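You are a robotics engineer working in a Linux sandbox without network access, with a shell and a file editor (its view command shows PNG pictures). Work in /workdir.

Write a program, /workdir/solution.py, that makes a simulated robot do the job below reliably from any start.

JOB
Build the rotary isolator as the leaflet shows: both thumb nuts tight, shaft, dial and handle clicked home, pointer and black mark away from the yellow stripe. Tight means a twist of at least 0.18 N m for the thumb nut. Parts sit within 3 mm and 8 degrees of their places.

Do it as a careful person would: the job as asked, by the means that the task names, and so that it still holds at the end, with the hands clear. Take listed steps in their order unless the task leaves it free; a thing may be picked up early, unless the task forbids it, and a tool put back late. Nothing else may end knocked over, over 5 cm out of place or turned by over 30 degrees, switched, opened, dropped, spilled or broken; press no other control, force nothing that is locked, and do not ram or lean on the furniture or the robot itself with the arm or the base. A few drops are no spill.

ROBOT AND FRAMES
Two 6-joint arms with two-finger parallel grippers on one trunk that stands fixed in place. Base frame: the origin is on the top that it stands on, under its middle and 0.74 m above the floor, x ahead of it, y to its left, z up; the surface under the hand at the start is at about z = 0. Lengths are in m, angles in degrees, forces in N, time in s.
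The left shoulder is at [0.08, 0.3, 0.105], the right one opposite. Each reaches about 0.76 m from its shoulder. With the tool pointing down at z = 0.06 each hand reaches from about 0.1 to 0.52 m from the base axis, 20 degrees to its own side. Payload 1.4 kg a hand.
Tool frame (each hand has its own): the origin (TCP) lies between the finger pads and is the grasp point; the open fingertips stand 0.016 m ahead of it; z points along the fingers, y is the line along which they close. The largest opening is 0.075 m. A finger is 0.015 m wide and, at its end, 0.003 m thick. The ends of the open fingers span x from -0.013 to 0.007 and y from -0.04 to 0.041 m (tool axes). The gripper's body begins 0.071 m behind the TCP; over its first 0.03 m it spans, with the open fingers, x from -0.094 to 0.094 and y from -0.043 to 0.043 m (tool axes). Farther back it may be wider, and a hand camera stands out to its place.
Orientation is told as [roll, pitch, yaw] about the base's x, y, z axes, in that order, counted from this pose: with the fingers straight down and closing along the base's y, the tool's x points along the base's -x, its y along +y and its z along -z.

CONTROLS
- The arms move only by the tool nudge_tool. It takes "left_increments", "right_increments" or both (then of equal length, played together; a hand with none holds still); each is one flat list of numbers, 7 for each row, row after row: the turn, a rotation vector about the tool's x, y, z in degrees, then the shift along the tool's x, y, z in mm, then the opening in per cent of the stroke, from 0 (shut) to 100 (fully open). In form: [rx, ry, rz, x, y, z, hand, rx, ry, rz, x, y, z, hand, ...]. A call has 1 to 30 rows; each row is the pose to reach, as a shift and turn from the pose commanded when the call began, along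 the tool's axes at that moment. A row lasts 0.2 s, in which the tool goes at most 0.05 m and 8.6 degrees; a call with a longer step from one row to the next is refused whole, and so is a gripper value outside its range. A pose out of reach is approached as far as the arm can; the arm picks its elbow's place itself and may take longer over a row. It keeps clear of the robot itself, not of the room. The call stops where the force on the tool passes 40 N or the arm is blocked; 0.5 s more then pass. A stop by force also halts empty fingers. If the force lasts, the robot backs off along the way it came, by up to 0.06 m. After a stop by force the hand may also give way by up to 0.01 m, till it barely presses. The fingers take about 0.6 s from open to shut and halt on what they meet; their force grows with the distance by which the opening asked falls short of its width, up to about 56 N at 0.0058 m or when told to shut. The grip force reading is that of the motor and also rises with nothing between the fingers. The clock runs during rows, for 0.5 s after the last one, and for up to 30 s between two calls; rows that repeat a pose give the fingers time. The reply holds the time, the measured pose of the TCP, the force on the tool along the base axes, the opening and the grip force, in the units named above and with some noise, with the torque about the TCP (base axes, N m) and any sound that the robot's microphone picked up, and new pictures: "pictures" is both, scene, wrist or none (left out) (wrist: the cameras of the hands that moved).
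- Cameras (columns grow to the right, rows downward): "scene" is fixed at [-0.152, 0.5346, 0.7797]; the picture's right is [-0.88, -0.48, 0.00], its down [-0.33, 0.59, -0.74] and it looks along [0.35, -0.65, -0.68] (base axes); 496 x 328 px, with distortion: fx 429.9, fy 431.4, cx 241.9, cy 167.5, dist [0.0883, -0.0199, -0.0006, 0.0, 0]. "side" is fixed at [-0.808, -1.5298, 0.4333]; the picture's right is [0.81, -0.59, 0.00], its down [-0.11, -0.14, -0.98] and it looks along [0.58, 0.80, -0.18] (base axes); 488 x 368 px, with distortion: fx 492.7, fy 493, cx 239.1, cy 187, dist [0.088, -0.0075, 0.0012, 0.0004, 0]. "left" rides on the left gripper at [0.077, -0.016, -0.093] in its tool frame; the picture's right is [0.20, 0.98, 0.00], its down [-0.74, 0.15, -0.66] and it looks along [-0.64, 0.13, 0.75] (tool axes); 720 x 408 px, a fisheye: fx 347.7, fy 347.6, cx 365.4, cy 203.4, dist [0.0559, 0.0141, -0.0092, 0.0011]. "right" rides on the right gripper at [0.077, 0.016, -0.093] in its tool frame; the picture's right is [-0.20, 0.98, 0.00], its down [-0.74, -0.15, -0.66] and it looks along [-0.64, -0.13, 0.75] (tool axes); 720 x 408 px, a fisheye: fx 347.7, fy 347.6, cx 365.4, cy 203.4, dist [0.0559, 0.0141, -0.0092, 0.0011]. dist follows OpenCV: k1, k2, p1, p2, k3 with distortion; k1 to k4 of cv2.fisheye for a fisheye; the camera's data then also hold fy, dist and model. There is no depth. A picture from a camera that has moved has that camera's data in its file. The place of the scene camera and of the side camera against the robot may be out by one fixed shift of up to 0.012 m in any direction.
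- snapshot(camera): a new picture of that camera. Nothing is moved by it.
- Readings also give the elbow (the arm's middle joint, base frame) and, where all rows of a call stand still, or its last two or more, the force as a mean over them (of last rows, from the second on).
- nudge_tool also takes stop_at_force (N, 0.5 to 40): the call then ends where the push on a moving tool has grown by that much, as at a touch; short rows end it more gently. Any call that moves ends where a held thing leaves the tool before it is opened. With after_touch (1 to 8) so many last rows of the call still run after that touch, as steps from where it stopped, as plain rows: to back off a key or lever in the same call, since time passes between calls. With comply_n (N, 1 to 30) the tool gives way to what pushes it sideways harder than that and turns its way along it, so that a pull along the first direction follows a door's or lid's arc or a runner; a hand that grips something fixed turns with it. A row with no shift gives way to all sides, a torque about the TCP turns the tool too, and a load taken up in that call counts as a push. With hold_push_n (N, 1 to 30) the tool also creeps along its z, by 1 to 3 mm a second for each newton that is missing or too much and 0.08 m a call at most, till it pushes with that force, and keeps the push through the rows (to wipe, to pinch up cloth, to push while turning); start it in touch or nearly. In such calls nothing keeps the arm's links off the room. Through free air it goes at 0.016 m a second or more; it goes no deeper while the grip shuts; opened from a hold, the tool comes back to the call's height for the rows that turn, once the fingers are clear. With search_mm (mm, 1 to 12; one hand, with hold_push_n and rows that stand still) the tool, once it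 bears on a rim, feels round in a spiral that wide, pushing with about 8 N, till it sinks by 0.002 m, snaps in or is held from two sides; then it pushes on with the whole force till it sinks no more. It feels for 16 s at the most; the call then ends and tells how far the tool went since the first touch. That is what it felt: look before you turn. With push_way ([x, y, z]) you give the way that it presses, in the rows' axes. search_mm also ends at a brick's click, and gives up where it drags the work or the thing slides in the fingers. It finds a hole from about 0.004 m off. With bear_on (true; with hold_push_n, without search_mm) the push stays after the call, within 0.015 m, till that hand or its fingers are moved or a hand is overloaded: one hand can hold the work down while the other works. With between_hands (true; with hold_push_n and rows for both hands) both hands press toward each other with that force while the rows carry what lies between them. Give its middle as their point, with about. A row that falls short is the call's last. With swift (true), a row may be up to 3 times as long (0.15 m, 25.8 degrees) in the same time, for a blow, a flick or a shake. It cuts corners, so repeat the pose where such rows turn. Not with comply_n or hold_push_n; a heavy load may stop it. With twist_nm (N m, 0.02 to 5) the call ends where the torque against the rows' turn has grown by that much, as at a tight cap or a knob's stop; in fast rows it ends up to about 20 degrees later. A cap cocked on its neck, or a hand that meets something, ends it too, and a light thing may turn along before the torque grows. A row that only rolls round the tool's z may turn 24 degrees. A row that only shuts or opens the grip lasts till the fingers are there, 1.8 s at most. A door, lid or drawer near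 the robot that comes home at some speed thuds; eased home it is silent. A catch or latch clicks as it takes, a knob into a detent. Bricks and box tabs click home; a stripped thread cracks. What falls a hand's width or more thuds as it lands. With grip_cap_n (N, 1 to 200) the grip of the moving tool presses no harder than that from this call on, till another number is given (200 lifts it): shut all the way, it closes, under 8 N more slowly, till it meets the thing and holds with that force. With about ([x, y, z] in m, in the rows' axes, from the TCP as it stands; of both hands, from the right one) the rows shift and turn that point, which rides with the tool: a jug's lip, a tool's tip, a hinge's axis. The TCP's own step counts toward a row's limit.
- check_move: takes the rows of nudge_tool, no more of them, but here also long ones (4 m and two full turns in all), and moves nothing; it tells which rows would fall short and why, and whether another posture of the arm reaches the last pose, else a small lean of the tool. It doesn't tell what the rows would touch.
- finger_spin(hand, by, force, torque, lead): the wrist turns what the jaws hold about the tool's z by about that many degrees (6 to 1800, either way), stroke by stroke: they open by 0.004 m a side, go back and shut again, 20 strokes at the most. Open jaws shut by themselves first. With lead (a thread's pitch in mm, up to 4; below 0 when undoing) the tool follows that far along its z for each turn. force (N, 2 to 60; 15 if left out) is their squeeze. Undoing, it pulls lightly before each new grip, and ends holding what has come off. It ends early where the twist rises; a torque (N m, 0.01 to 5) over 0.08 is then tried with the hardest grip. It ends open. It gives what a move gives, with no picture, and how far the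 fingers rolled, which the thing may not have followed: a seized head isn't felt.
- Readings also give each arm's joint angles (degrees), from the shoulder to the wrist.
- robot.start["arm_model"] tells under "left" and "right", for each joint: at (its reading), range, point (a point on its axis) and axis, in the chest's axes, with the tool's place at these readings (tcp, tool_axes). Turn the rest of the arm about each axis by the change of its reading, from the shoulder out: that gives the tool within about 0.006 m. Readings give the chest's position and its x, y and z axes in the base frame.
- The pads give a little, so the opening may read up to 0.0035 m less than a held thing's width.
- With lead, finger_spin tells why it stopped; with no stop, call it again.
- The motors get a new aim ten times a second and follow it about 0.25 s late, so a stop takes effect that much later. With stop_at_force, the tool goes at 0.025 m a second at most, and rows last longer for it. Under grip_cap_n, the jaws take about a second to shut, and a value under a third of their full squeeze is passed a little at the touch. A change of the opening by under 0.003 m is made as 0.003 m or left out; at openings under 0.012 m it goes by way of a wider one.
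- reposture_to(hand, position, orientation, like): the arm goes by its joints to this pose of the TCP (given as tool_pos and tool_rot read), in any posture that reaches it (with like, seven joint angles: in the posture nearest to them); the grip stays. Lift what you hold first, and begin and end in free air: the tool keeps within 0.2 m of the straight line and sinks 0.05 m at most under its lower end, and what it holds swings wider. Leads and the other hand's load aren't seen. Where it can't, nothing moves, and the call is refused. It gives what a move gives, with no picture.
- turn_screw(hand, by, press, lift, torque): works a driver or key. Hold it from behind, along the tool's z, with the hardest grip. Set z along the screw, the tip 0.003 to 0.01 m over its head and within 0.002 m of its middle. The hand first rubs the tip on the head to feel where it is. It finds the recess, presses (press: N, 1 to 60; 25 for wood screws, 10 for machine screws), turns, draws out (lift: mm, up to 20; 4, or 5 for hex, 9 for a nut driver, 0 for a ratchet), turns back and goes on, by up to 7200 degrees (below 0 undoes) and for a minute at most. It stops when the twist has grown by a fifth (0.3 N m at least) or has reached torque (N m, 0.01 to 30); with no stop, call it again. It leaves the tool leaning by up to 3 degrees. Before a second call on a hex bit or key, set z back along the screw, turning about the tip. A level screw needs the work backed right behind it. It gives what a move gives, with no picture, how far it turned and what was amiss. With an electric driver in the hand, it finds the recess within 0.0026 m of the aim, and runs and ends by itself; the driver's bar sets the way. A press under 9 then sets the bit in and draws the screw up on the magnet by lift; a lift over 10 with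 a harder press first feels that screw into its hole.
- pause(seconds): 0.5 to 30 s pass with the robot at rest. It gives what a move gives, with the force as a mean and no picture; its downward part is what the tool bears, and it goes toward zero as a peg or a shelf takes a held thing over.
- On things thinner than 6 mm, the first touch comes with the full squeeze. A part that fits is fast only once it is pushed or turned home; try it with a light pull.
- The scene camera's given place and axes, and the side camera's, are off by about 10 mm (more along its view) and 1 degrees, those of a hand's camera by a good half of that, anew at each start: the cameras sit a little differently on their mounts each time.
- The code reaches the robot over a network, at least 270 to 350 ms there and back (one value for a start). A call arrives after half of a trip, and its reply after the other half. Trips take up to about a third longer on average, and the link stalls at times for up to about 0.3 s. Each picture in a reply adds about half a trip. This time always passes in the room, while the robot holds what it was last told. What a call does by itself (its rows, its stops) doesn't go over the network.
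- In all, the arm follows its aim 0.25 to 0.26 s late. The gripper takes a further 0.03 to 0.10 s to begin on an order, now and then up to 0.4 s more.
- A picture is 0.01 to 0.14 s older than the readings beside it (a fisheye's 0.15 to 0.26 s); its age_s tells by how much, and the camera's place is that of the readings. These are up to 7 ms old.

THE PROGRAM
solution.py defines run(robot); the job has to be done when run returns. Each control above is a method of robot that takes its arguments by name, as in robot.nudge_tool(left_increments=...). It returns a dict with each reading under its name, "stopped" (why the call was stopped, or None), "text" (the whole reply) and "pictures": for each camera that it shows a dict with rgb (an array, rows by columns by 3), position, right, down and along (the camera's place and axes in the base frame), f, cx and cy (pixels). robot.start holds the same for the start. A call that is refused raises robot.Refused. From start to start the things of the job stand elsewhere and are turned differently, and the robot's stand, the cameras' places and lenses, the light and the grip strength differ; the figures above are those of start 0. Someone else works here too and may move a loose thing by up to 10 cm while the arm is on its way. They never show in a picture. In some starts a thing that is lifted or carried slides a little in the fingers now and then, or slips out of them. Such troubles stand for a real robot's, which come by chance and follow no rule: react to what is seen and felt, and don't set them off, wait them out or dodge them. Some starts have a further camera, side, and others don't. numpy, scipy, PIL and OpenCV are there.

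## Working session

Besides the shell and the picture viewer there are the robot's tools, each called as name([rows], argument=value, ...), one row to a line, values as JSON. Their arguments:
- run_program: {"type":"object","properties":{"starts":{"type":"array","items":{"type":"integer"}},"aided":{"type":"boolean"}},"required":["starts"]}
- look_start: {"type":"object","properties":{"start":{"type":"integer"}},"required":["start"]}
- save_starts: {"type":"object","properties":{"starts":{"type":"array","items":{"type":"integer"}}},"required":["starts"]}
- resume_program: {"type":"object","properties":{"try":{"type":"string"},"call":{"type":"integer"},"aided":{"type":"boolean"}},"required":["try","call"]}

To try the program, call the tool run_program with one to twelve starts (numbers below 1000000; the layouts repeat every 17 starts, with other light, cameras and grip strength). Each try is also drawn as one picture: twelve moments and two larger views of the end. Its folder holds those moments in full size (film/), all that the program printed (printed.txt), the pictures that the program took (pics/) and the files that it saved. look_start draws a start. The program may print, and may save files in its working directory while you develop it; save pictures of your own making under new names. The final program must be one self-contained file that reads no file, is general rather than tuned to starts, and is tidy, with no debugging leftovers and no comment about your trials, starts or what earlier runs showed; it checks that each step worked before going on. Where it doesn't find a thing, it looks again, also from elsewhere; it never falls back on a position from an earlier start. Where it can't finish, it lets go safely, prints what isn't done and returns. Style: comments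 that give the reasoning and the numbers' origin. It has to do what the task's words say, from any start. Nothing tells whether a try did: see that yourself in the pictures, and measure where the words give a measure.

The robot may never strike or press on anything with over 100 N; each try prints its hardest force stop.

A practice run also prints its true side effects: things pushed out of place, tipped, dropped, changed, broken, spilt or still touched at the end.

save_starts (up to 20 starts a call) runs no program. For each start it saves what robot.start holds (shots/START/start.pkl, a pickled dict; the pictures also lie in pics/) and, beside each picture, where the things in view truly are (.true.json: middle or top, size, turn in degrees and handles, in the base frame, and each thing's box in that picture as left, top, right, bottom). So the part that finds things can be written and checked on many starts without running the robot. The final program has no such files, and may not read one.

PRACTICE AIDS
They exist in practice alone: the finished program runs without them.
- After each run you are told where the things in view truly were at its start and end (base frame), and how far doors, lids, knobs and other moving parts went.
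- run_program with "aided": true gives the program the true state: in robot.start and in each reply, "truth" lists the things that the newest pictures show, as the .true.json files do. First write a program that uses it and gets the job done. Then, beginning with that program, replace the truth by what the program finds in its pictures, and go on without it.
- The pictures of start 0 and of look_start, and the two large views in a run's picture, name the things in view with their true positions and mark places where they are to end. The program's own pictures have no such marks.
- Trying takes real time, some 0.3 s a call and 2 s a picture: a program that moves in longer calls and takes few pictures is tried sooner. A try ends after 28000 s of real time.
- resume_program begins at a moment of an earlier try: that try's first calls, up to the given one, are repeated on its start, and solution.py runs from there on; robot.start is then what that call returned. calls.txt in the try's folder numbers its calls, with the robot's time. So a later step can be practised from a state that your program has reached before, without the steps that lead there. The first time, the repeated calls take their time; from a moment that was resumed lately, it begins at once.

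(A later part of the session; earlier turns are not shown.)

View /workdir/v/a.png

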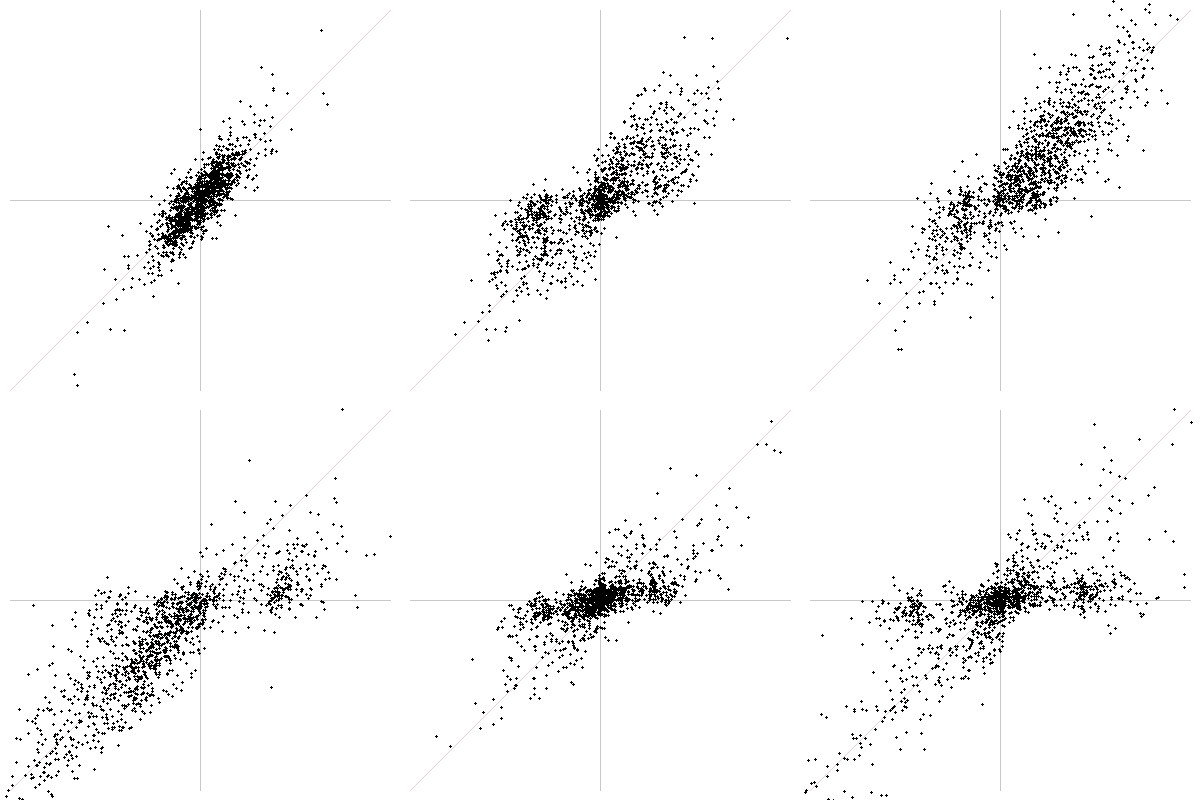

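```bash
cd /workdir && cat dev/cfg.json && wc -l dev/src/*.py && cat dev/build.sh && cat dev/src/a_maths.py dev/src/b_shapes.py
```

```text
{"raw":"snaps"}
    91 dev/src/a_maths.py
   227 dev/src/b_shapes.py
   192 dev/src/c_arm.py
   234 dev/src/d_picture.py
   398 dev/src/e_world.py
   319 dev/src/f_moves.py
   289 dev/src/g_hands.py
   197 dev/src/h_job.py
   102 dev/src/i_nuts.py
    66 dev/src/j_run.py
  2115 total
#!/bin/bash
cd /workdir/dev; cat src/*.py > sol.py
"""Build the rotary isolator of the leaflet."""
import itertools

import cv2
import numpy as np
from scipy.spatial import ConvexHull, cKDTree
from scipy.spatial.transform import Rotation

# Lengths are millimetres and angles radians; the robot's units are met only at its calls.
DEG = np.pi / 180
UP = np.array([0.0, 0.0, 1.0])
FINGERS_DOWN = np.diag([-1.0, 1.0, -1.0])       # the tool's axes at roll = pitch = yaw = 0
LOT = 250                                       # poses that are worked on at once


# --------------------------------------------------------------------------- poses (4 x 4)

def pose(turn=(0, 0, 0), at=(0, 0, 0)):
    """Pose from a rotation vector and a place; stacks of either give a stack of poses."""
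    turn, at = np.broadcast_arrays(np.asarray(turn, float), np.asarray(at, float))
    out = np.zeros(turn.shape[:-1] + (4, 4))
    out[..., :3, :3] = Rotation.from_rotvec(turn.reshape(-1, 3).copy()).as_matrix().reshape(turn.shape + (3,))
    out[..., :3, 3], out[..., 3, 3] = at, 1
    return out


def frame(axes, at):
    """Pose from three nearly square axes (columns) and a place."""
    u, _, v = np.linalg.svd(axes)
    out = pose(at=at)
    out[:3, :3] = u @ v
    return out


def shift(x=0.0, y=0.0, z=0.0, yaw=0.0):
    return pose((0, 0, yaw), (x, y, z))


def twist(v):
    """Pose from six numbers: shift, then rotation vector."""
    return pose(v[..., 3:], v[..., :3])


def untwist(m):
    turn = Rotation.from_matrix(m[..., :3, :3].reshape(-1, 3, 3)).as_rotvec()
    return np.concatenate([m[..., :3, 3], turn.reshape(m.shape[:-2] + (3,))], -1)


def invert(m):
    out = np.zeros_like(m)
    out[..., :3, :3] = np.swapaxes(m[..., :3, :3], -1, -2)
    out[..., :3, 3] = -(out[..., :3, :3] @ m[..., :3, 3:])[..., 0]
    out[..., 3, 3] = 1
    return out


def place(m, points):
    """The points carried by a pose, or by each of a stack of poses."""
    return points @ np.swapaxes(m[..., :3, :3], -1, -2) + m[..., None, :3, 3]


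def skew(a):
    return np.array([[0, -a[2], a[1]], [a[2], 0, -a[0]], [-a[1], a[0], 0.0]])


def adjoint(m):
    """Turns a small twist in the frame m into the same motion told in m's parent."""
    r = m[:3, :3]
    return np.block([[r, skew(m[:3, 3]) @ r], [np.zeros((3, 3)), r]])


def norm(v):
    return np.linalg.norm(v, axis=-1)


def yaw_of(m):
    return np.arctan2(m[..., 1, 0], m[..., 0, 0])


def wrap(angle, period=2 * np.pi):
    return (angle + period / 2) % period - period / 2


def in_lots(function, stack, size=LOT):
    """A function of a long stack, worked out lot by lot to spare memory."""
    return np.concatenate([function(stack[i:i + size]) for i in range(0, len(stack), size)])


def spreads(mm, degrees):
    """Six standard deviations of a pose; each argument is one number or three."""
    return np.r_[np.ones(3) * mm, np.ones(3) * degrees * DEG]


# --------------------------------------------------------------------------- shapes

class Solids:
    """A union of convex solids, each the hull of its corners."""

    def __init__(self, corner_sets):
        self.corner_sets = [np.asarray(c, float) for c in corner_sets]
        planes = [np.unique(ConvexHull(c).equations.round(6), axis=0) for c in self.corner_sets]
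        self.first = np.cumsum([0] + [len(p) for p in planes[:-1]])
        self.normals, self.offsets = np.vstack(planes)[:, :3], np.vstack(planes)[:, 3]
        self.corners = np.vstack(self.corner_sets)
        self.middle = (self.corners.min(0) + self.corners.max(0)) / 2
        self.radius = norm(self.corners - self.middle).max()

    def distance(self, points):
        """Distance to the nearest solid, below 0 inside; near edges it errs on the small side."""
        above = (points @ self.normals.T + self.offsets).astype(np.float32)
        return np.maximum.reduceat(above, self.first, axis=-1).min(-1)

    def hides(self, eye, points, grow=-0.1):
        """Whether the line from the eye to each point runs through a solid."""
        rate = (points - eye) @ self.normals.T
        rate[rate == 0] = 1e-12
        cut = (grow - self.offsets - self.normals @ eye) / rate
        enters = np.maximum.reduceat(np.where(rate < 0, cut, 0), self.first, axis=1)
        leaves = np.minimum.reduceat(np.where(rate > 0, cut, 1), self.first, axis=1)
        return ((enters < leaves) & (enters < 1) & (leaves > 0)).any(1)


def rect(width, depth, x=0.0, y=0.0):
    return np.array([[-width, -depth], [width, -depth], [width, depth], [-width, depth]]) / 2 + [x, y]


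def oval(width, depth=None, x=0.0, y=0.0, sides=16):
    a = np.arange(sides) * 2 * np.pi / sides
    return np.c_[np.cos(a) * width / 2 + x, np.sin(a) * (depth or width) / 2 + y]


def raised(outline, *heights):
    return np.vstack([np.c_[outline, np.full(len(outline), z)] for z in heights])


def outward(outline):
    side = np.roll(outline, -1, 0) - outline
    return np.c_[side[:, 1], -side[:, 0], np.zeros(len(side))] / norm(side)[:, None]


def inset(outline, points):
    """How far each point lies inside a convex outline, seen from above."""
    normals = outward(outline)[:, :2]
    return ((normals * outline).sum(1) - points[:, :2] @ normals.T).min(1)


def along(a, b, step):
    n = max(1, int(norm(b - a) / step + 0.437))
    return a + (np.arange(n)[:, None] + 0.5) / n * (b - a)


class Shape(Solids):
    """A part as upright prisms (outline, foot, top, colour) with flat marks (outline, height,
    colour) on their upper faces; a mark without colour is a hole.  It is sampled into edge
    points, which a pose is fitted to, and into coloured skin points, which tell parts apart."""

    def __init__(self, prisms, marks=(), step=2.5, holes_below=()):
        super().__init__([raised(outline, foot, top) for outline, foot, top, _ in prisms])
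        self.sample_edges(prisms, marks, holes_below, step)
        self.sample_skin(prisms, marks, holes_below, step)
        _, one_per_cell = np.unique((self.points / 4).round(), axis=0, return_index=True)
        self.hull_points = self.points[one_per_cell]
        self.top = self.corners[:, 2].max()
        wider = (self.corners[:, None, :2] + oval(16, sides=8)).reshape(-1, 2)
        wider = wider[ConvexHull(wider).vertices]
        self.ring = raised(np.vstack([along(a, b, 4) for a, b in zip(wider, np.roll(wider, 1, 0))]), 0)

    def sample_edges(self, prisms, marks, holes_below, step):
        lines = []                                  # from, to, the normals of the two faces
        for outline, foot, top, _ in prisms:
            low, high, normals = raised(outline, foot), raised(outline, top), outward(outline)
            for i in range(len(outline)):
                lines += [(high[i - 1], high[i], UP, normals[i - 1]),
                          (low[i - 1], low[i], -UP, normals[i - 1]),
                          (low[i], high[i], normals[i - 1], normals[i])]
        for outline, z, side in [m[:2] + (UP,) for m in marks] + [h + (-UP,) for h in holes_below]:
            ring = raised(outline, z)
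            lines += [(ring[i - 1], ring[i], side, side) for i in range(len(ring))]
        rows = [(p, (b - a) / norm(b - a), n1, n2) for a, b, n1, n2 in lines for p in along(a, b, step)]
        points, ways, n1, n2 = map(np.array, zip(*rows))
        # An edge of a prism is none of the part where a neighbour covers it or carries its face on.
        one, other, both = (self.distance(points + 0.1 * v) < 0 for v in (n1 - n2, n2 - n1, n1 + n2))
        keep = ~((one != other) & ~both | one & other & both) | (n1 == n2).all(1)
        self.points, self.ways, self.faces = points[keep], ways[keep], (n1[keep], n2[keep])
        self.rounded = ((n1 * n2).sum(1) > 0.8)[keep] & (np.abs(self.ways[:, 2]) > 0.5)

    def sample_skin(self, prisms, marks, holes_below, step):
        def fill(outline, z, pitch, margin):
            low, high = outline.min(0), outline.max(0)
            xs, ys = (along(low[k:k + 1], high[k:k + 1], pitch)[:, 0] for k in (0, 1))
            grid = raised(np.array(list(itertools.product(xs, ys))), z)
            return grid[inset(outline, grid) > margin]

        patches = []                                # points, normal, colour, whether it is a mark
        for outline, foot, top, colour in prisms:
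            patches += [(fill(outline, top, 2 * step, 0.7), UP, colour, False),
                        (fill(outline, foot, 2 * step, 0.7), -UP, colour, False)]
            heights = along(np.array([foot]), np.array([top]), 2 * step)[:, 0]
            for i, normal in enumerate(outward(outline)):
                side = along(outline[i], outline[(i + 1) % len(outline)], 2 * step)
                patches.append((raised(side, *heights), normal, colour, False))
        rows = []
        for points, normal, colour, _ in patches:
            bare = self.distance(points + 0.1 * normal) > 0
            for outline, z, *_ in list(marks) + list(holes_below):
                bare &= (points[:, 2] != z) | (inset(outline, points) < -0.7)
            rows += [(p, normal, colour, False) for p in points[bare]]
        for outline, z, colour in marks:
            if colour:
                pitch = max(1.5, np.ptp(outline, axis=0).prod() ** 0.5 / 4)
                rows += [(p, UP, colour, True) for p in fill(outline, z, pitch, 0.6)]
        self.skin, self.skin_normals, self.skin_colours, self.marked = map(np.array, zip(*rows))

    def edges_seen_from(self, eye):
        """Edge points in view; the seams of a rounded side count only as its outline."""
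        one, other = (((eye - self.points) * n).sum(1) > 0 for n in self.faces)
        index = np.flatnonzero(np.where(self.rounded, one != other, one | other))
        return index[~self.hides(eye, self.points[index])]

    def skin_seen_from(self, eye):
        sight = eye - self.skin
        index = np.flatnonzero((sight * self.skin_normals).sum(1) > 0.3 * norm(sight))
        return index[~self.hides(eye, self.skin[index])]


# Each part's origin is the middle of its foot; its -y side faces the yellow stripe when it is
# built in.  The sizes were measured in close pictures of the parts.
STUD_X, STUD_TOP, BLOCK_TOP = 38.0, 83.0, 16.0
DECK_HEIGHT, DECK_FLOOR, SLOT_Y = 16.0, 4.0, -20.0


def frame_walls(width, depth, wall, y, foot, top, colour):
    return ([(rect(width, wall, 0, y + s * (depth - wall) / 2), foot, top, colour) for s in (-1, 1)]
            + [(rect(wall, depth - 2 * wall, s * (width - wall) / 2, y), foot, top, colour) for s in (-1, 1)])


def deck_shape(colour):
    blocks = [(rect(19, 56, s * 37.5), DECK_FLOOR, DECK_HEIGHT, colour) for s in (-1, 1)]
    holes = [oval(7.1, x=-STUD_X), oval(7.1, x=STUD_X), oval(12)]
    return Shape([(rect(94, 56), 0, DECK_FLOOR, colour)] + blocks
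                 + frame_walls(40, 13.5, 1.5, SLOT_Y, DECK_FLOOR, DECK_FLOOR + 3, colour),
                 [(holes[0], DECK_HEIGHT, None), (holes[1], DECK_HEIGHT, None), (holes[2], DECK_FLOOR, None)]
                 + [(rect(7, 9, s * 24.5, SLOT_Y), DECK_FLOOR, "copper") for s in (-1, 1)],
                 holes_below=[(h, 0) for h in holes])


def plate_shape():
    holes = [oval(6.9, x=-STUD_X), oval(6.9, x=STUD_X), oval(11.8)]
    ribs = [(rect(44, 4, 0, s * 26), 5, 13, "white") for s in (-1, 1)]
    return Shape([(rect(94, 56), 0, 5, "white")] + ribs + frame_walls(30, 30, 2.5, 0, 5, 9.7, "white"),
                 [(h, 5, None) for h in holes], holes_below=[(h, 0) for h in holes])


SHAPES = {
    "base": Shape([(rect(140, 90), 0, 6, "blue"), (rect(94, 56), 6, BLOCK_TOP, "black")]
                  + [(oval(5.4, x=s * STUD_X), BLOCK_TOP, STUD_TOP, "steel") for s in (-1, 1)],
                  [(rect(26.8, 20.8), BLOCK_TOP, "black"), (rect(95, 10, 0, -37.2), 6, "yellow")], step=3),
    "shaft": Shape([(rect(26, 20), 0, 6, "white"), (rect(7.6, 7.6), 6, 93.6, "steel")], step=2),
    "brown deck": deck_shape("brown"),
    "black deck": deck_shape("black"),
    "grey deck": deck_shape("grey"),
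    "cam": Shape([(oval(19, 26, sides=28), 0, 11, "white")],
                 [(rect(8.4, 8.4), 11, None)] + [(rect(4, 5, 0, s * 9.4), 11, "red") for s in (-1, 1)],
                 step=1.3, holes_below=[(rect(8.4, 8.4), 0)]),
    "bridge": Shape([(rect(36, 8.9), 0, 8.9, "copper")],
                    [(oval(6, x=s * 13.4, sides=10), 8.9, "rivet") for s in (-1, 1)], step=1.3),
    "end plate": plate_shape(),
    "nut": Shape([(oval(26, sides=12), 3, 13, "black"), (oval(12, sides=12), 0, 3, "brass")],
                 [(oval(6.5), 13, None)], step=1.3),
    "dial": Shape([(rect(56, 56), 15.5, 24, "orange"), (rect(24, 24), 0, 15.5, "orange")],
                  [(oval(12), 24, None), (rect(8, 8, 0, 24), 24, "ink")], step=2),
    "handle": Shape([(oval(38, sides=32), 0, 12, "red"),
                     (np.array([[-6, -19], [6, -19], [6, 11.5], [0, 19.5], [-6, 11.5]]), 12, 29, "red")],
                    [(np.array([[-3.8, 4], [3.8, 4], [0, 18]]), 29, "white")], step=1.5),
}

# The gripper in the tool's frame, from the robot's description and pictures of the hand.  A
# finger is a wedge that widens to -x and thickens outward; its y counts from its pad.
TIP_Z = 16.0
STROKE = 75.0
FINGER_SECTIONS = [raised(np.array([[back, pad], [front, pad], [front, outer], [back, outer]]), z)
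                   for z, back, front, pad, outer in ((TIP_Z + 0.5, -7, 5.5, 0, 3), (-11, -30.5, 6, 0, 8),
                                                      (-35, -53, 6.3, 1, 18), (-50, -74, 6.5, 1.5, 24),
                                                      (-58, -94, 6.5, 1.5, 25), (-71, -94, 6.5, 1.5, 25))]
FINGER = Solids([np.vstack(pair) for pair in zip(FINGER_SECTIONS, FINGER_SECTIONS[1:])])
HAND_BODY = Solids([raised(rect(102, 86, -43), -101, -71),          # rails
                    raised(rect(80, 76, -43), -200, -101),          # motor
                    raised(rect(80, 40, 35), -135, -105),           # the camera's bracket
                    raised(rect(36, 68, 84), -122, -84)])           # the camera, of either hand


def wire(solids, step):
    """Points on the edges of four-sided solids."""
    pairs = [(i, (i + 1) % 4 + 4 * (i // 4)) for i in range(8)] + [(i, i + 4) for i in range(4)]
    return np.vstack([solids.corners] + [along(c[i], c[j], step) for c in solids.corner_sets
                                         for i, j in pairs if norm(c[i] - c[j]) > step])


FINGER_POINTS, BODY_POINTS = np.unique(wire(FINGER, 11), axis=0), wire(HAND_BODY, 30)


def hand_points(opening):
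    finger = FINGER_POINTS + [0, opening / 2, 0]
    return np.vstack([finger, finger * [1, -1, 1], BODY_POINTS])


def hand_distance(points, opening):
    """Distance of points (tool frame) from the gripper."""
    folded = points.copy()
    folded[..., 1] = np.abs(points[..., 1]) - opening / 2
    return np.minimum(FINGER.distance(folded), HAND_BODY.distance(points))


def fingers_hide(eye, points, opening, grow):
    """Whether a finger stands between the eye and each point (tool frame)."""
    root = [0, opening / 2, 0]
    return np.any([FINGER.hides(eye * side - root, points * side - root, grow)
                   for side in ([1, 1, 1], [1, -1, 1])], axis=0)
```

```bash
cd /workdir && cat dev/src/c_arm.py
```

```text
# --------------------------------------------------------------------------- arms

JOINTS = [0, 1, 3, 4, 5, 6]                     # the third of the seven readings is no joint
ROW_MM, ROW_TURN = 36.0, 7.5 * DEG              # a row may take 50 mm and 8.6 degrees
JOINT_MARGIN = 1.5 * DEG
STICTION = np.array([0.02, 0.18, 0.09, 0.25, 0.17, 0.28]) * DEG     # how far behind its aim a joint stays


class Arm:
    """One arm: its kinematics, what has been learnt of their errors, and its calls.

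    `q` always means joint angles as the motors read them.  The true joints differ from them by
    offsets and by sag under gravity, and the arm's foot is shifted and tilted: these are its 6, 4
    and 6 `errors`.  `rest` is what that model leaves over near the present posture, and `mount`
    is the true place of the camera on the hand."""

    def __init__(self, robot, side):
        self.robot, self.side = robot, side
        start, model = robot.start, robot.start["arm_model"][side]
        chest = frame(np.array(start["chest axes"]).T, np.array(start["chest position"]) * 1000)
        self.home = np.array(model["at"])[JOINTS] * DEG
        self.low, self.high = (np.array(model["range"])[JOINTS] * DEG + [JOINT_MARGIN, -JOINT_MARGIN]).T
        self.pivots = place(chest, np.array(model["point"])[JOINTS] * 1000)
        self.axes = np.array(model["axis"])[JOINTS] @ chest[:3, :3].T
        self.axes /= norm(self.axes)[:, None]
        self.home_tool = chest @ frame(np.array(model["tool_axes"]).T, np.array(model["tcp"]) * 1000)
        self.shoulder = self.pivots[0] * [1, 1, 0]
        self.errors, self.rest = np.zeros(16), pose()
        self.command, self.held, self.width, self.slack, self.heard = 100.0, None, 0.0, np.zeros(6), ""
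        self.note(start)
        camera = start["pictures"][side]
        axes = np.c_[camera["right"], camera["down"], camera["along"]]
        self.mount = invert(self.read) @ frame(axes, np.array(camera["position"]) * 1000)
        self.lens, self.q_looked = Lens(camera), self.q

    # ---- kinematics; all of it takes stacks of postures

    def chain(self, q):
        """Tool pose, joint pivots and joint axes at these angles."""
        angle = np.asarray(q) - self.home
        m = np.broadcast_to(np.eye(4), angle.shape[:-1] + (4, 4))
        pivots, axes = [], []
        for i, (pivot, axis) in enumerate(zip(self.pivots, self.axes)):
            pivots.append(m[..., :3, :3] @ pivot + m[..., :3, 3])
            axes.append(m[..., :3, :3] @ axis)
            k = np.zeros((4, 4))
            k[:3, :3], k[:3, 3] = skew(axis), np.cross(pivot, axis)
            a = angle[..., i, None, None]
            m = m @ (np.eye(4) + np.sin(a) * k + (1 - np.cos(a)) * (k @ k))
        return m @ self.home_tool, np.stack(pivots, -2), np.stack(axes, -2)

    def loads(self, q):
        """Rough gravity torques (N m) on joints 2 to 5, for links of 0.7 to 1.3 kg."""
        tool, pivots, axes = self.chain(q)
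        weights = [((pivots[..., 1, :] + pivots[..., 2, :]) / 2, 0.013, 1),
                   ((pivots[..., 2, :] + pivots[..., 3, :]) / 2, 0.010, 2),
                   (pivots[..., 4, :], 0.007, 3), ((pivots[..., 5, :] + tool[..., :3, 3]) / 2, 0.007, 5)]
        return np.stack([sum(w * (np.cross(UP, c - pivots[..., j, :]) * axes[..., j, :]).sum(-1)
                             for c, w, link in weights if link >= j) for j in range(1, 5)], -1)

    def true_joints(self, q):
        out = q + self.errors[:6]
        out[..., 1:5] += self.errors[6:10] * self.loads(q)
        return out

    @property
    def foot(self):
        return pose(at=self.shoulder) @ twist(self.errors[10:]) @ pose(at=-self.shoulder)

    def tool_at(self, q):
        return self.foot @ self.chain(self.true_joints(q))[0] @ self.rest

    def sensitivity(self):
        """How the true tool pose (a twist in its own frame) depends on `errors`."""
        tool, pivots, axes = self.chain(self.true_joints(self.q))
        rates = np.c_[np.cross(axes, tool[:3, 3] - pivots) @ tool[:3, :3], axes @ tool[:3, :3]].T
        return np.c_[rates, rates[:, 1:5] * self.loads(self.q), adjoint(invert(tool) @ pose(at=self.shoulder))]

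    def descend_on(self, goals, q, rounds, low=-np.inf, high=np.inf, turn_weight=200.0):
        """Damped Newton steps on the plain chain; returns the angles and what is still missing."""
        weight = np.r_[1, 1, 1, [turn_weight] * 3]
        for _ in range(rounds):
            tool, pivots, axes = self.chain(q)
            miss = untwist(goals @ invert(tool))
            miss[..., :3] = goals[..., :3, 3] - tool[..., :3, 3]
            miss *= weight
            if np.abs(miss).max() < 0.02:
                break
            rates = np.concatenate([np.cross(axes, tool[..., None, :3, 3] - pivots), axes], -1) * weight
            pull = (rates @ miss[..., None])[..., 0]
            rates = rates * ~((q <= low) & (pull < 0) | (q >= high) & (pull > 0))[..., None]
            normal = rates @ np.swapaxes(rates, -1, -2) + 10 * np.eye(6)
            step = np.linalg.solve(normal, rates @ miss[..., None])[..., 0]
            q = np.clip(q + step * np.minimum(1, 0.5 / (np.abs(step).max(-1, keepdims=True) + 1e-9)), low, high)
        return q, norm(miss)

    def solve(self, goals, seed=None, turn_weight=200.0):
        """Angles that bring the true tool to the goals, and whether they get there."""
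        goals = invert(self.foot) @ goals @ invert(self.rest)
        if seed is None:
            wrist = place(goals, np.array([[-43.0, 0, -150]]))[..., 0, :] - self.shoulder
            q = np.broadcast_to(self.home, goals.shape[:-2] + (6,)).copy()
            bearing, mirror = np.arctan2(wrist[..., 1], wrist[..., 0]), np.sign(self.axes[0, 2])
            q[..., 0] = mirror * bearing
            q[..., 5] = mirror * wrap(bearing - np.arctan2(-goals[..., 0, 1], goals[..., 1, 1]))
            q = self.descend_on(goals, q, 8)[0]
        else:
            q = np.broadcast_to(seed, goals.shape[:-2] + (6,))
        for rounds in (6, 3):
            off = self.true_joints(q) - q
            q, miss = self.descend_on(goals, np.clip(q, self.low, self.high) + off, rounds,
                                      self.low + off, self.high + off, turn_weight)
            q = q - off
        return q, miss < 0.5

    @property
    def tool(self):
        return self.tool_at(self.q)

    # ---- calls

    def note(self, reply):
        """Take over the readings of a reply."""
        def get(name):
            return np.array(reply[f"{self.side}_{name}"], float)

        turn = Rotation.from_euler("xyz", get("tool_rot"), degrees=True).as_matrix()
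        self.read = frame(turn @ FINGERS_DOWN, get("tool_pos") * 1000)
        # The pose is told more finely than the angles, so these are refined to match it.
        self.q = self.descend_on(self.read, get("joint angles")[JOINTS] * DEG, 4)[0]
        self.aim = self.read
        self.opening, self.force = float(get("width")) * 1000, get("contact_force")
        self.reply = reply
        self.heard += " ".join(line for line in reply.get("text", "").splitlines() if "heard" in line)

    def rows(self, poses):
        steps = untwist(invert(self.aim) @ poses)
        for last, turn in zip(steps[:, 3:], steps[1:, 3:]):
            if norm(turn - last) > np.pi:       # go on past half a turn rather than flip over
                turn *= 1 - 2 * np.pi / norm(turn)
        return np.c_[steps[:, 3:] / DEG, steps[:, :3], np.full(len(steps), self.command)]

    def play(self, path, still=0, picture=False, pressing=False, opening=None, at_row=None, **options):
        """Run through the postures, a row each, then stand for `still` rows.  The fingers go to
        the `opening`, if any, `at_row` or else at the end.  Returns whether all rows ran.  Rows count
        from the pose last commanded, which is taken to be the one measured: that works off
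        friction and sag.  Only while `pressing` do the two differ."""
        poses, before = self.chain(np.vstack([path] + [path[-1:]] * still))[0], self.q
        commands = np.full(len(poses), self.command)
        if opening is not None:
            commands[len(path) if at_row is None else at_row:] = min(100.0, 100 * opening / STROKE)
        while len(poses):
            # Rotation vectors stretch as they grow; a new call begins before a step gets too long.
            rows = self.rows(poses[:30])
            far = norm(np.diff(rows[:, :3], axis=0, prepend=0)) > (25 if options.get("swift") else 8.5)
            count = max(1, far.argmax()) if far.any() else len(far)
            rows[:count, 6], self.command = commands[:count], commands[count - 1]
            now, poses, commands = poses[:count], poses[count:], commands[count:]
            arguments = {f"{self.side}_increments": rows[:count].round(3).ravel().tolist(), **options}
            if picture and not len(poses):
                arguments["pictures"] = "wrist"
            self.note(self.robot.nudge_tool(**arguments))
            if self.reply["stopped"]:
                return False
            if pressing or len(poses):
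                self.aim = now[-1]
        moved = np.abs(self.q - before) > 0.04 * DEG
        last = path[-1] - (path[-2] if len(path) > 1 else before)
        self.slack = np.where(moved, np.sign(last) * STICTION, (self.slack + path[-1] - before).clip(-STICTION, STICTION))
        return True

    def eased(self, q):
        """What to ask for so that the joints, with their friction, stop at q."""
        way = q - self.q
        return q + (np.abs(way) > 0.04 * DEG) * (np.sign(way) * STICTION - self.slack)

    def between(self, a, b, pace=1.0):
        """Postures from a (left out) to b, evenly spaced and no more than a row apart."""
        fine = self.chain(np.linspace(a, b, 9))[0]
        steps = untwist(invert(fine[:-1]) @ fine[1:])
        rows = 8 * max(norm(steps[:, :3]).max() / ROW_MM, norm(steps[:, 3:]).max() / ROW_TURN) / pace
        return np.linspace(a, b, int(rows) + 2)[1:]

    def line(self, goal, step):
        """Postures on the straight way of the true tool to the goal, or None if out of reach."""
        tool = self.tool
        way = untwist(invert(tool) @ goal)
        count = int(max(norm(way[:3]) / step, norm(way[3:]) / ROW_TURN)) + 1
        path, reached = self.solve(tool @ twist(np.linspace(0 * way, way, count + 1)[1:]), self.q)
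        return path if reached.all() else None
```

```bash
cd /workdir && cat dev/src/d_picture.py
```

```text
# --------------------------------------------------------------------------- pictures

class Lens:
    """OpenCV's fisheye model of a hand camera."""

    def __init__(self, data):
        self.focal, self.centre = np.array([data["f"], data["fy"]]), np.array([data["cx"], data["cy"]])
        self.k, self.size = np.array(data["dist"]), np.array(data["rgb"].shape[1::-1])

    def stretch(self, angle):
        a2, k = angle * angle, self.k
        return 1 + a2 * (k[0] + a2 * (k[1] + a2 * (k[2] + a2 * k[3])))

    def project(self, points):
        radius = np.hypot(points[..., 0], points[..., 1]) + 1e-9
        angle = np.minimum(np.arctan2(radius, points[..., 2]), 1.5)
        return points[..., :2] * (angle * self.stretch(angle) / radius)[..., None] * self.focal + self.centre

    def rays(self, pixels):
        flat = (np.asarray(pixels, float) - self.centre) / self.focal
        angle = radius = norm(flat) + 1e-9
        for _ in range(6):
            angle = radius / self.stretch(angle)
        return np.concatenate([flat * (np.sin(angle) / radius)[..., None], np.cos(angle)[..., None]], -1)

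    def shows(self, pixels, border=3):
        return ((pixels > border) & (pixels < self.size - 1 - border)).all(-1)


# A colour is the logarithms of red/green, blue/green and brightness, less those of the table
# nearby, which takes out light and colour cast.  Listed are middle and spread of each paint.
COLOURS = {
    "white": ((0.20, 0.15, 0.15), (0.14, 0.14, 0.35)), "grey": ((0.17, 0.18, -0.15), (0.14, 0.14, 0.35)),
    "black": ((0.17, 0.16, -1.00), (0.16, 0.16, 0.45)), "ink": ((0.30, 0.10, -0.70), (0.25, 0.25, 0.80)),
    "brown": ((0.60, -0.10, -0.60), (0.22, 0.22, 0.50)), "red": ((1.15, 0.15, -0.55), (0.50, 0.20, 0.55)),
    "orange": ((0.75, -0.75, -0.30), (0.28, 0.45, 0.55)), "copper": ((0.75, -0.60, -0.40), (0.35, 0.45, 0.70)),
    "blue": ((-0.10, 0.40, -0.25), (0.18, 0.18, 0.45)), "yellow": ((0.35, -0.80, -0.20), (0.20, 0.40, 0.50)),
    "rivet": ((0.25, 0.10, 0.10), (0.20, 0.20, 0.60)), "brass": ((0.40, -0.50, -0.50), (0.30, 0.40, 0.80)),
}
PAD = 70                                        # pixels round the maps, for shifted look-ups
EDGE_WAYS = 8


def sample(image, pixels, how=cv2.INTER_LINEAR):
    pixels = pixels.astype(np.float32)
    return cv2.remap(image, pixels[..., 0], pixels[..., 1], how, borderMode=cv2.BORDER_REPLICATE)


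class Picture:
    """A hand camera's picture with maps of its colours and of its edges by direction."""

    def __init__(self, data):
        self.lens, self.rgb = Lens(data), data["rgb"].astype(np.float32)
        smooth = cv2.GaussianBlur(self.rgb, (0, 0), 0.8)
        logs = np.log(smooth + 12)
        tint, light = logs[..., ::2] - logs[..., 1:2], logs.mean(2)
        # Under any cast the table has some 20 % more green than it has red and blue.
        green = (tint.sum(2) < -0.2) & (np.abs(tint[..., 0] - tint[..., 1]) < 0.45) & (light > 4.3)
        tint -= np.median(tint[green], axis=0) if green.sum() > 500 else -0.2
        self.table = (norm(tint) < 0.11) & (light > 3.9)
        weight = cv2.resize(self.table.astype(np.float32), None, fx=0.125, fy=0.125, interpolation=cv2.INTER_AREA)
        lit = cv2.resize(light * self.table, weight.shape[::-1], interpolation=cv2.INTER_AREA)
        usual = lit.sum() / (weight.sum() + 1e-6)
        nearby = (cv2.GaussianBlur(lit, (0, 0), 4) + 0.02 * usual) / (cv2.GaussianBlur(weight, (0, 0), 4) + 0.02)
        self.colours = np.dstack([tint, light - cv2.resize(nearby, light.shape[::-1])])
        gx, gy = cv2.Sobel(smooth, -1, 1, 0) / 8, cv2.Sobel(smooth, -1, 0, 1) / 8
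        xx, xy, yy = (gx * gx).sum(2), (gx * gy).sum(2), (gy * gy).sum(2)
        self.layers = {}
        ways = np.arange(EDGE_WAYS) * np.pi / EDGE_WAYS
        across = [np.sqrt(np.maximum(c * c * xx + 2 * c * s * xy + s * s * yy, 0))
                  for c, s in zip(np.cos(ways).tolist(), np.sin(ways).tolist())]
        for k in range(EDGE_WAYS):
            sharp = cv2.dilate(np.maximum(across[k] - across[k - EDGE_WAYS // 2], 0), np.ones((2, 2)))
            self.layers[k] = np.pad(sharp / (sharp + 5), PAD, constant_values=0.2)

    def likeness(self, colour):
        """How well each pixel matches a paint, 0 to 1."""
        if colour not in self.layers:
            middle, spread = np.float32(COLOURS[colour])
            off = (((self.colours - middle) / spread) ** 2).sum(2)
            self.layers[colour] = np.pad(~self.table / (1 + (off / 3) ** 2), PAD, constant_values=0.3)
        return self.layers[colour][PAD:-PAD, PAD:-PAD]

    def look_up(self, keys, pixels, shifts):
        """Mean of the named maps at the pixels, for each shift of them all."""
        width = self.rgb.shape[1] + 2 * PAD
        cells, moves = (pixels.round().astype(int) + PAD) @ [1, width], shifts @ [1, width]
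        total = np.zeros(len(shifts))
        for key in np.unique(keys).tolist():
            if key not in self.layers:
                self.likeness(key)
            total += self.layers[key].ravel()[cells[keys == key, None] + moves].sum(0)
        return total / max(len(keys), 1)

    def edges_near(self, pixels, normals, reach):
        """Offset along each normal to the likeliest edge within reach, and its contrast."""
        steps = np.arange(-reach - 1.5, reach + 1.51, 0.5)
        line = pixels[:, None] + steps[:, None] * normals[:, None]
        beside = normals[:, None, ::-1] * [-1, 1]
        profile = sum(sample(self.rgb, line + a * beside, cv2.INTER_CUBIC) for a in (-1.5, -0.5, 0.5, 1.5)) / 4
        slope = norm(profile[:, 3:] + profile[:, 2:-1] - profile[:, 1:-2] - profile[:, :-3]) / 2
        steps = (steps[3:] + steps[:-3]) / 2
        peak = (slope[:, 1:-1] >= slope[:, 2:]) & (slope[:, 1:-1] > slope[:, :-2])
        merit = peak * np.sqrt(slope[:, 1:-1]) * np.exp(-0.5 * (steps[1:-1] / (0.6 * reach)) ** 2)
        best, row = merit.argmax(1) + 1, np.arange(len(pixels))
        a, b, c = slope[row, best - 1], slope[row, best], slope[row, best + 1]
        found = merit.max(1) > 0
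        return found * (steps[best] + 0.25 * (a - c) / np.minimum(a - 2 * b + c, -1e-6)), found * b


class Sight:
    """What a picture should show of a shape that stands at `view` in the camera's frame.
    `hidden` tells which points of that frame other things cover."""

    def __init__(self, picture, shape, view, hidden, most=500):
        self.picture, self.shape, self.view, self.hidden = picture, shape, view, hidden
        eye = invert(view)[:3, 3]
        edges, skin = shape.edges_seen_from(eye), shape.skin_seen_from(eye)
        skin = skin[shape.skin_colours[skin] != "steel"]        # steel mirrors what is round it
        edges = edges[::len(edges) // most + 1]
        skin = skin[shape.marked[skin] | (np.arange(len(skin)) % (2 * len(skin) // most + 1) == 0)]
        points = place(view, np.vstack([shape.points[edges], shape.skin[skin]]))
        clear = picture.lens.shows(picture.lens.project(points))
        clear[clear] = ~hidden(points[clear])
        self.edges, self.skin = edges[clear[:len(edges)]], skin[clear[len(edges):]]
        self.share, self.shows_marks = len(self.edges) / max(len(edges), 1), shape.marked[self.skin].sum() > 3

    def outline(self, view):
        """Edge points in the camera's frame, their pixels and the edges' normals there."""
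        points = place(view, self.shape.points[self.edges])
        pixels = self.picture.lens.project(points)
        way = self.picture.lens.project(points + 0.1 * self.shape.ways[self.edges] @ view[:3, :3].T) - pixels
        return points, pixels, way[:, ::-1] * [1, -1] / (norm(way)[:, None] + 1e-9)

    def merits(self, view, shifts):
        """Agreement of edges, of the body's colour and of the marks, for each shift in pixels."""
        picture, shape, limit = self.picture, self.shape, self.picture.lens.size - 1
        _, pixels, normals = self.outline(view)
        ways = (np.arctan2(normals[:, 1], normals[:, 0]) * EDGE_WAYS / np.pi).round().astype(int) % EDGE_WAYS
        edges = picture.look_up(ways, pixels.clip(0, limit), shifts)
        pixels = picture.lens.project(place(view, shape.skin[self.skin])).clip(0, limit)
        colours, marked = shape.skin_colours[self.skin], shape.marked[self.skin]
        body = picture.look_up(colours[~marked], pixels[~marked], shifts) if (~marked).sum() > 3 else edges + 0.1
        marks = picture.look_up(colours[marked], pixels[marked], shifts) if self.shows_marks else 0.8 * body
        return edges, body, marks

    def slide(self, view, reach):
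        """The best of the views shifted across the picture by up to `reach` pixels, with its merit."""
        best, reach = np.zeros(2, int), min(int(reach), PAD - 5)
        for span, step in ((reach, 3), (2, 1)) if reach > 6 else ((reach, 1),):
            line = np.arange(-(span // step), span // step + 1) * step
            shifts = best + np.stack(np.meshgrid(line, line), -1).reshape(-1, 2)
            edges, body, marks = self.merits(view, shifts)
            merit = 0.5 * edges + 0.35 * body + 0.15 * marks
            best = shifts[merit.argmax()]
        middle = self.outline(view)[1].mean(0)
        a, b = self.picture.lens.rays([middle, middle + best])
        moved = pose(at=(b - a) * norm(place(view, self.shape.points[self.edges]).mean(0))) @ view
        return merit.max(), moved

    def rates(self, view, points, pixels, directions):
        """Motion of the pixels along these directions for each part of a twist of the shape."""
        project = self.picture.lens.project
        pull = np.stack([((project(points + 0.01 * a) - pixels) * directions).sum(1) / 0.01 for a in view[:3, :3].T], 1)
        return np.c_[pull, np.cross(self.shape.points[self.edges], pull)]


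class Fit:
    """A pose fitted to the edges of a picture, from `start`, drawn toward `expected` as the
    covariance says.  `offset` and `noise` are what the edges alone tell, against `expected`."""

    def __init__(self, sight, start, expected, covariance, reaches=(5, 4, 3, 2, 2)):
        view, stiffness = start, np.linalg.inv(covariance)
        self.merit = self.edge_merit = self.body_merit = self.mark_merit = 0.0
        for turn, reach in enumerate(reaches):
            if turn in (0, 3):
                sight = Sight(sight.picture, sight.shape, view, sight.hidden)
            if len(sight.edges) < 15:
                return
            points, pixels, normals = sight.outline(view)
            off, contrast = sight.picture.edges_near(pixels, normals, reach)
            rates, lone = sight.rates(view, points, pixels, normals), self.lone(pixels, normals)
            trust, scale = lone * contrast ** 2 / (contrast ** 2 + 50), max(0.35, reach / 5)
            offset, step = untwist(invert(expected) @ view), np.zeros(6)
            for _ in range(4):
                weight = trust / (1 + ((off - rates @ step) / scale) ** 2) / (2 * scale) ** 2
                information, pull = (rates.T * weight) @ rates, (rates.T * weight) @ off
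                step = np.linalg.solve(information + stiffness, pull - stiffness @ offset)
            view = view @ twist(step)
        loose = np.linalg.inv(information + np.diag(spreads(100, 60) ** -2))
        self.view, self.sight, self.expected = view, sight, expected
        self.offset = offset + step + loose @ (pull - information @ step)
        # Errors along one edge go together, and the shapes are true to about 0.1 mm.
        ray = view[:3, :3].T @ view[:3, 3]
        self.noise = 3 * loose + np.diag(spreads(0.08, 0.15) ** 2)
        self.noise[:3, :3] += np.outer(ray, ray) * 0.003 ** 2
        self.edge_merit = (trust * np.exp(-(off - rates @ step) ** 2)).sum() / max(lone.sum(), 1)
        _, self.body_merit, self.mark_merit = (m[0] for m in sight.merits(view, np.zeros((1, 2), int)))
        self.merit = 0.5 * self.edge_merit + 0.3 * self.body_merit + 0.2 * self.mark_merit

    @staticmethod
    def lone(pixels, normals):
        """Edge points with no parallel edge so near that the two would blur into one."""
        a, b = cKDTree(pixels).query_pairs(4.0, output_type="ndarray").T
        apart = np.abs(((pixels[a] - pixels[b]) * normals[a]).sum(1))
        beside = np.abs(((pixels[a] - pixels[b]) * normals[b]).sum(1))
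        close = (np.abs((normals[a] * normals[b]).sum(1)) > 0.95) & (np.minimum(apart, beside) > 0.7) & (apart < 2.3)
        out = np.ones(len(pixels), bool)
        out[a[close]] = out[b[close]] = False
        return out


class FingerOutline:
    """The edges of the open fingers that their own camera sees, as measured in pictures; they
    stand in for a Shape, to find where the camera sits on the hand."""

    LINES = (((5.1, 0, 16), (5.6, 3, 17.2)), ((5.6, 3, 17.2), (5.8, 7.8, -11)), ((5.8, 7.8, -11), (6, 21.8, -45)),
             ((5.1, 0, 16), (6.3, 3.15, -50)), ((5.1, 0, 16), (-6.7, 0.3, 16)),
             ((-6.7, 0.3, 16), (-28.7, 1, -9)), ((-28.7, 1, -9), (-52.3, 2.8, -35)))

    def __init__(self, opening):
        lines = [(np.array(line) + [0, opening / 2 - 0.3, 0]) * [1, s, 1] for line in self.LINES for s in (1, -1)]
        rows = [(p, (b - a) / norm(b - a)) for a, b in lines for p in along(a, b, 2.0)]
        self.points, self.ways = map(np.array, zip(*rows))
        self.skin = np.array([(5.7, s * (opening / 2 + 3.5), z) for z in range(-30, 0, 3) for s in (1, -1)])
        self.skin_colours, self.marked = np.full(len(self.skin), "black"), np.zeros(len(self.skin), bool)

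    def edges_seen_from(self, eye):
        return np.arange(len(self.points))

    def skin_seen_from(self, eye):
        return np.arange(len(self.skin))
```

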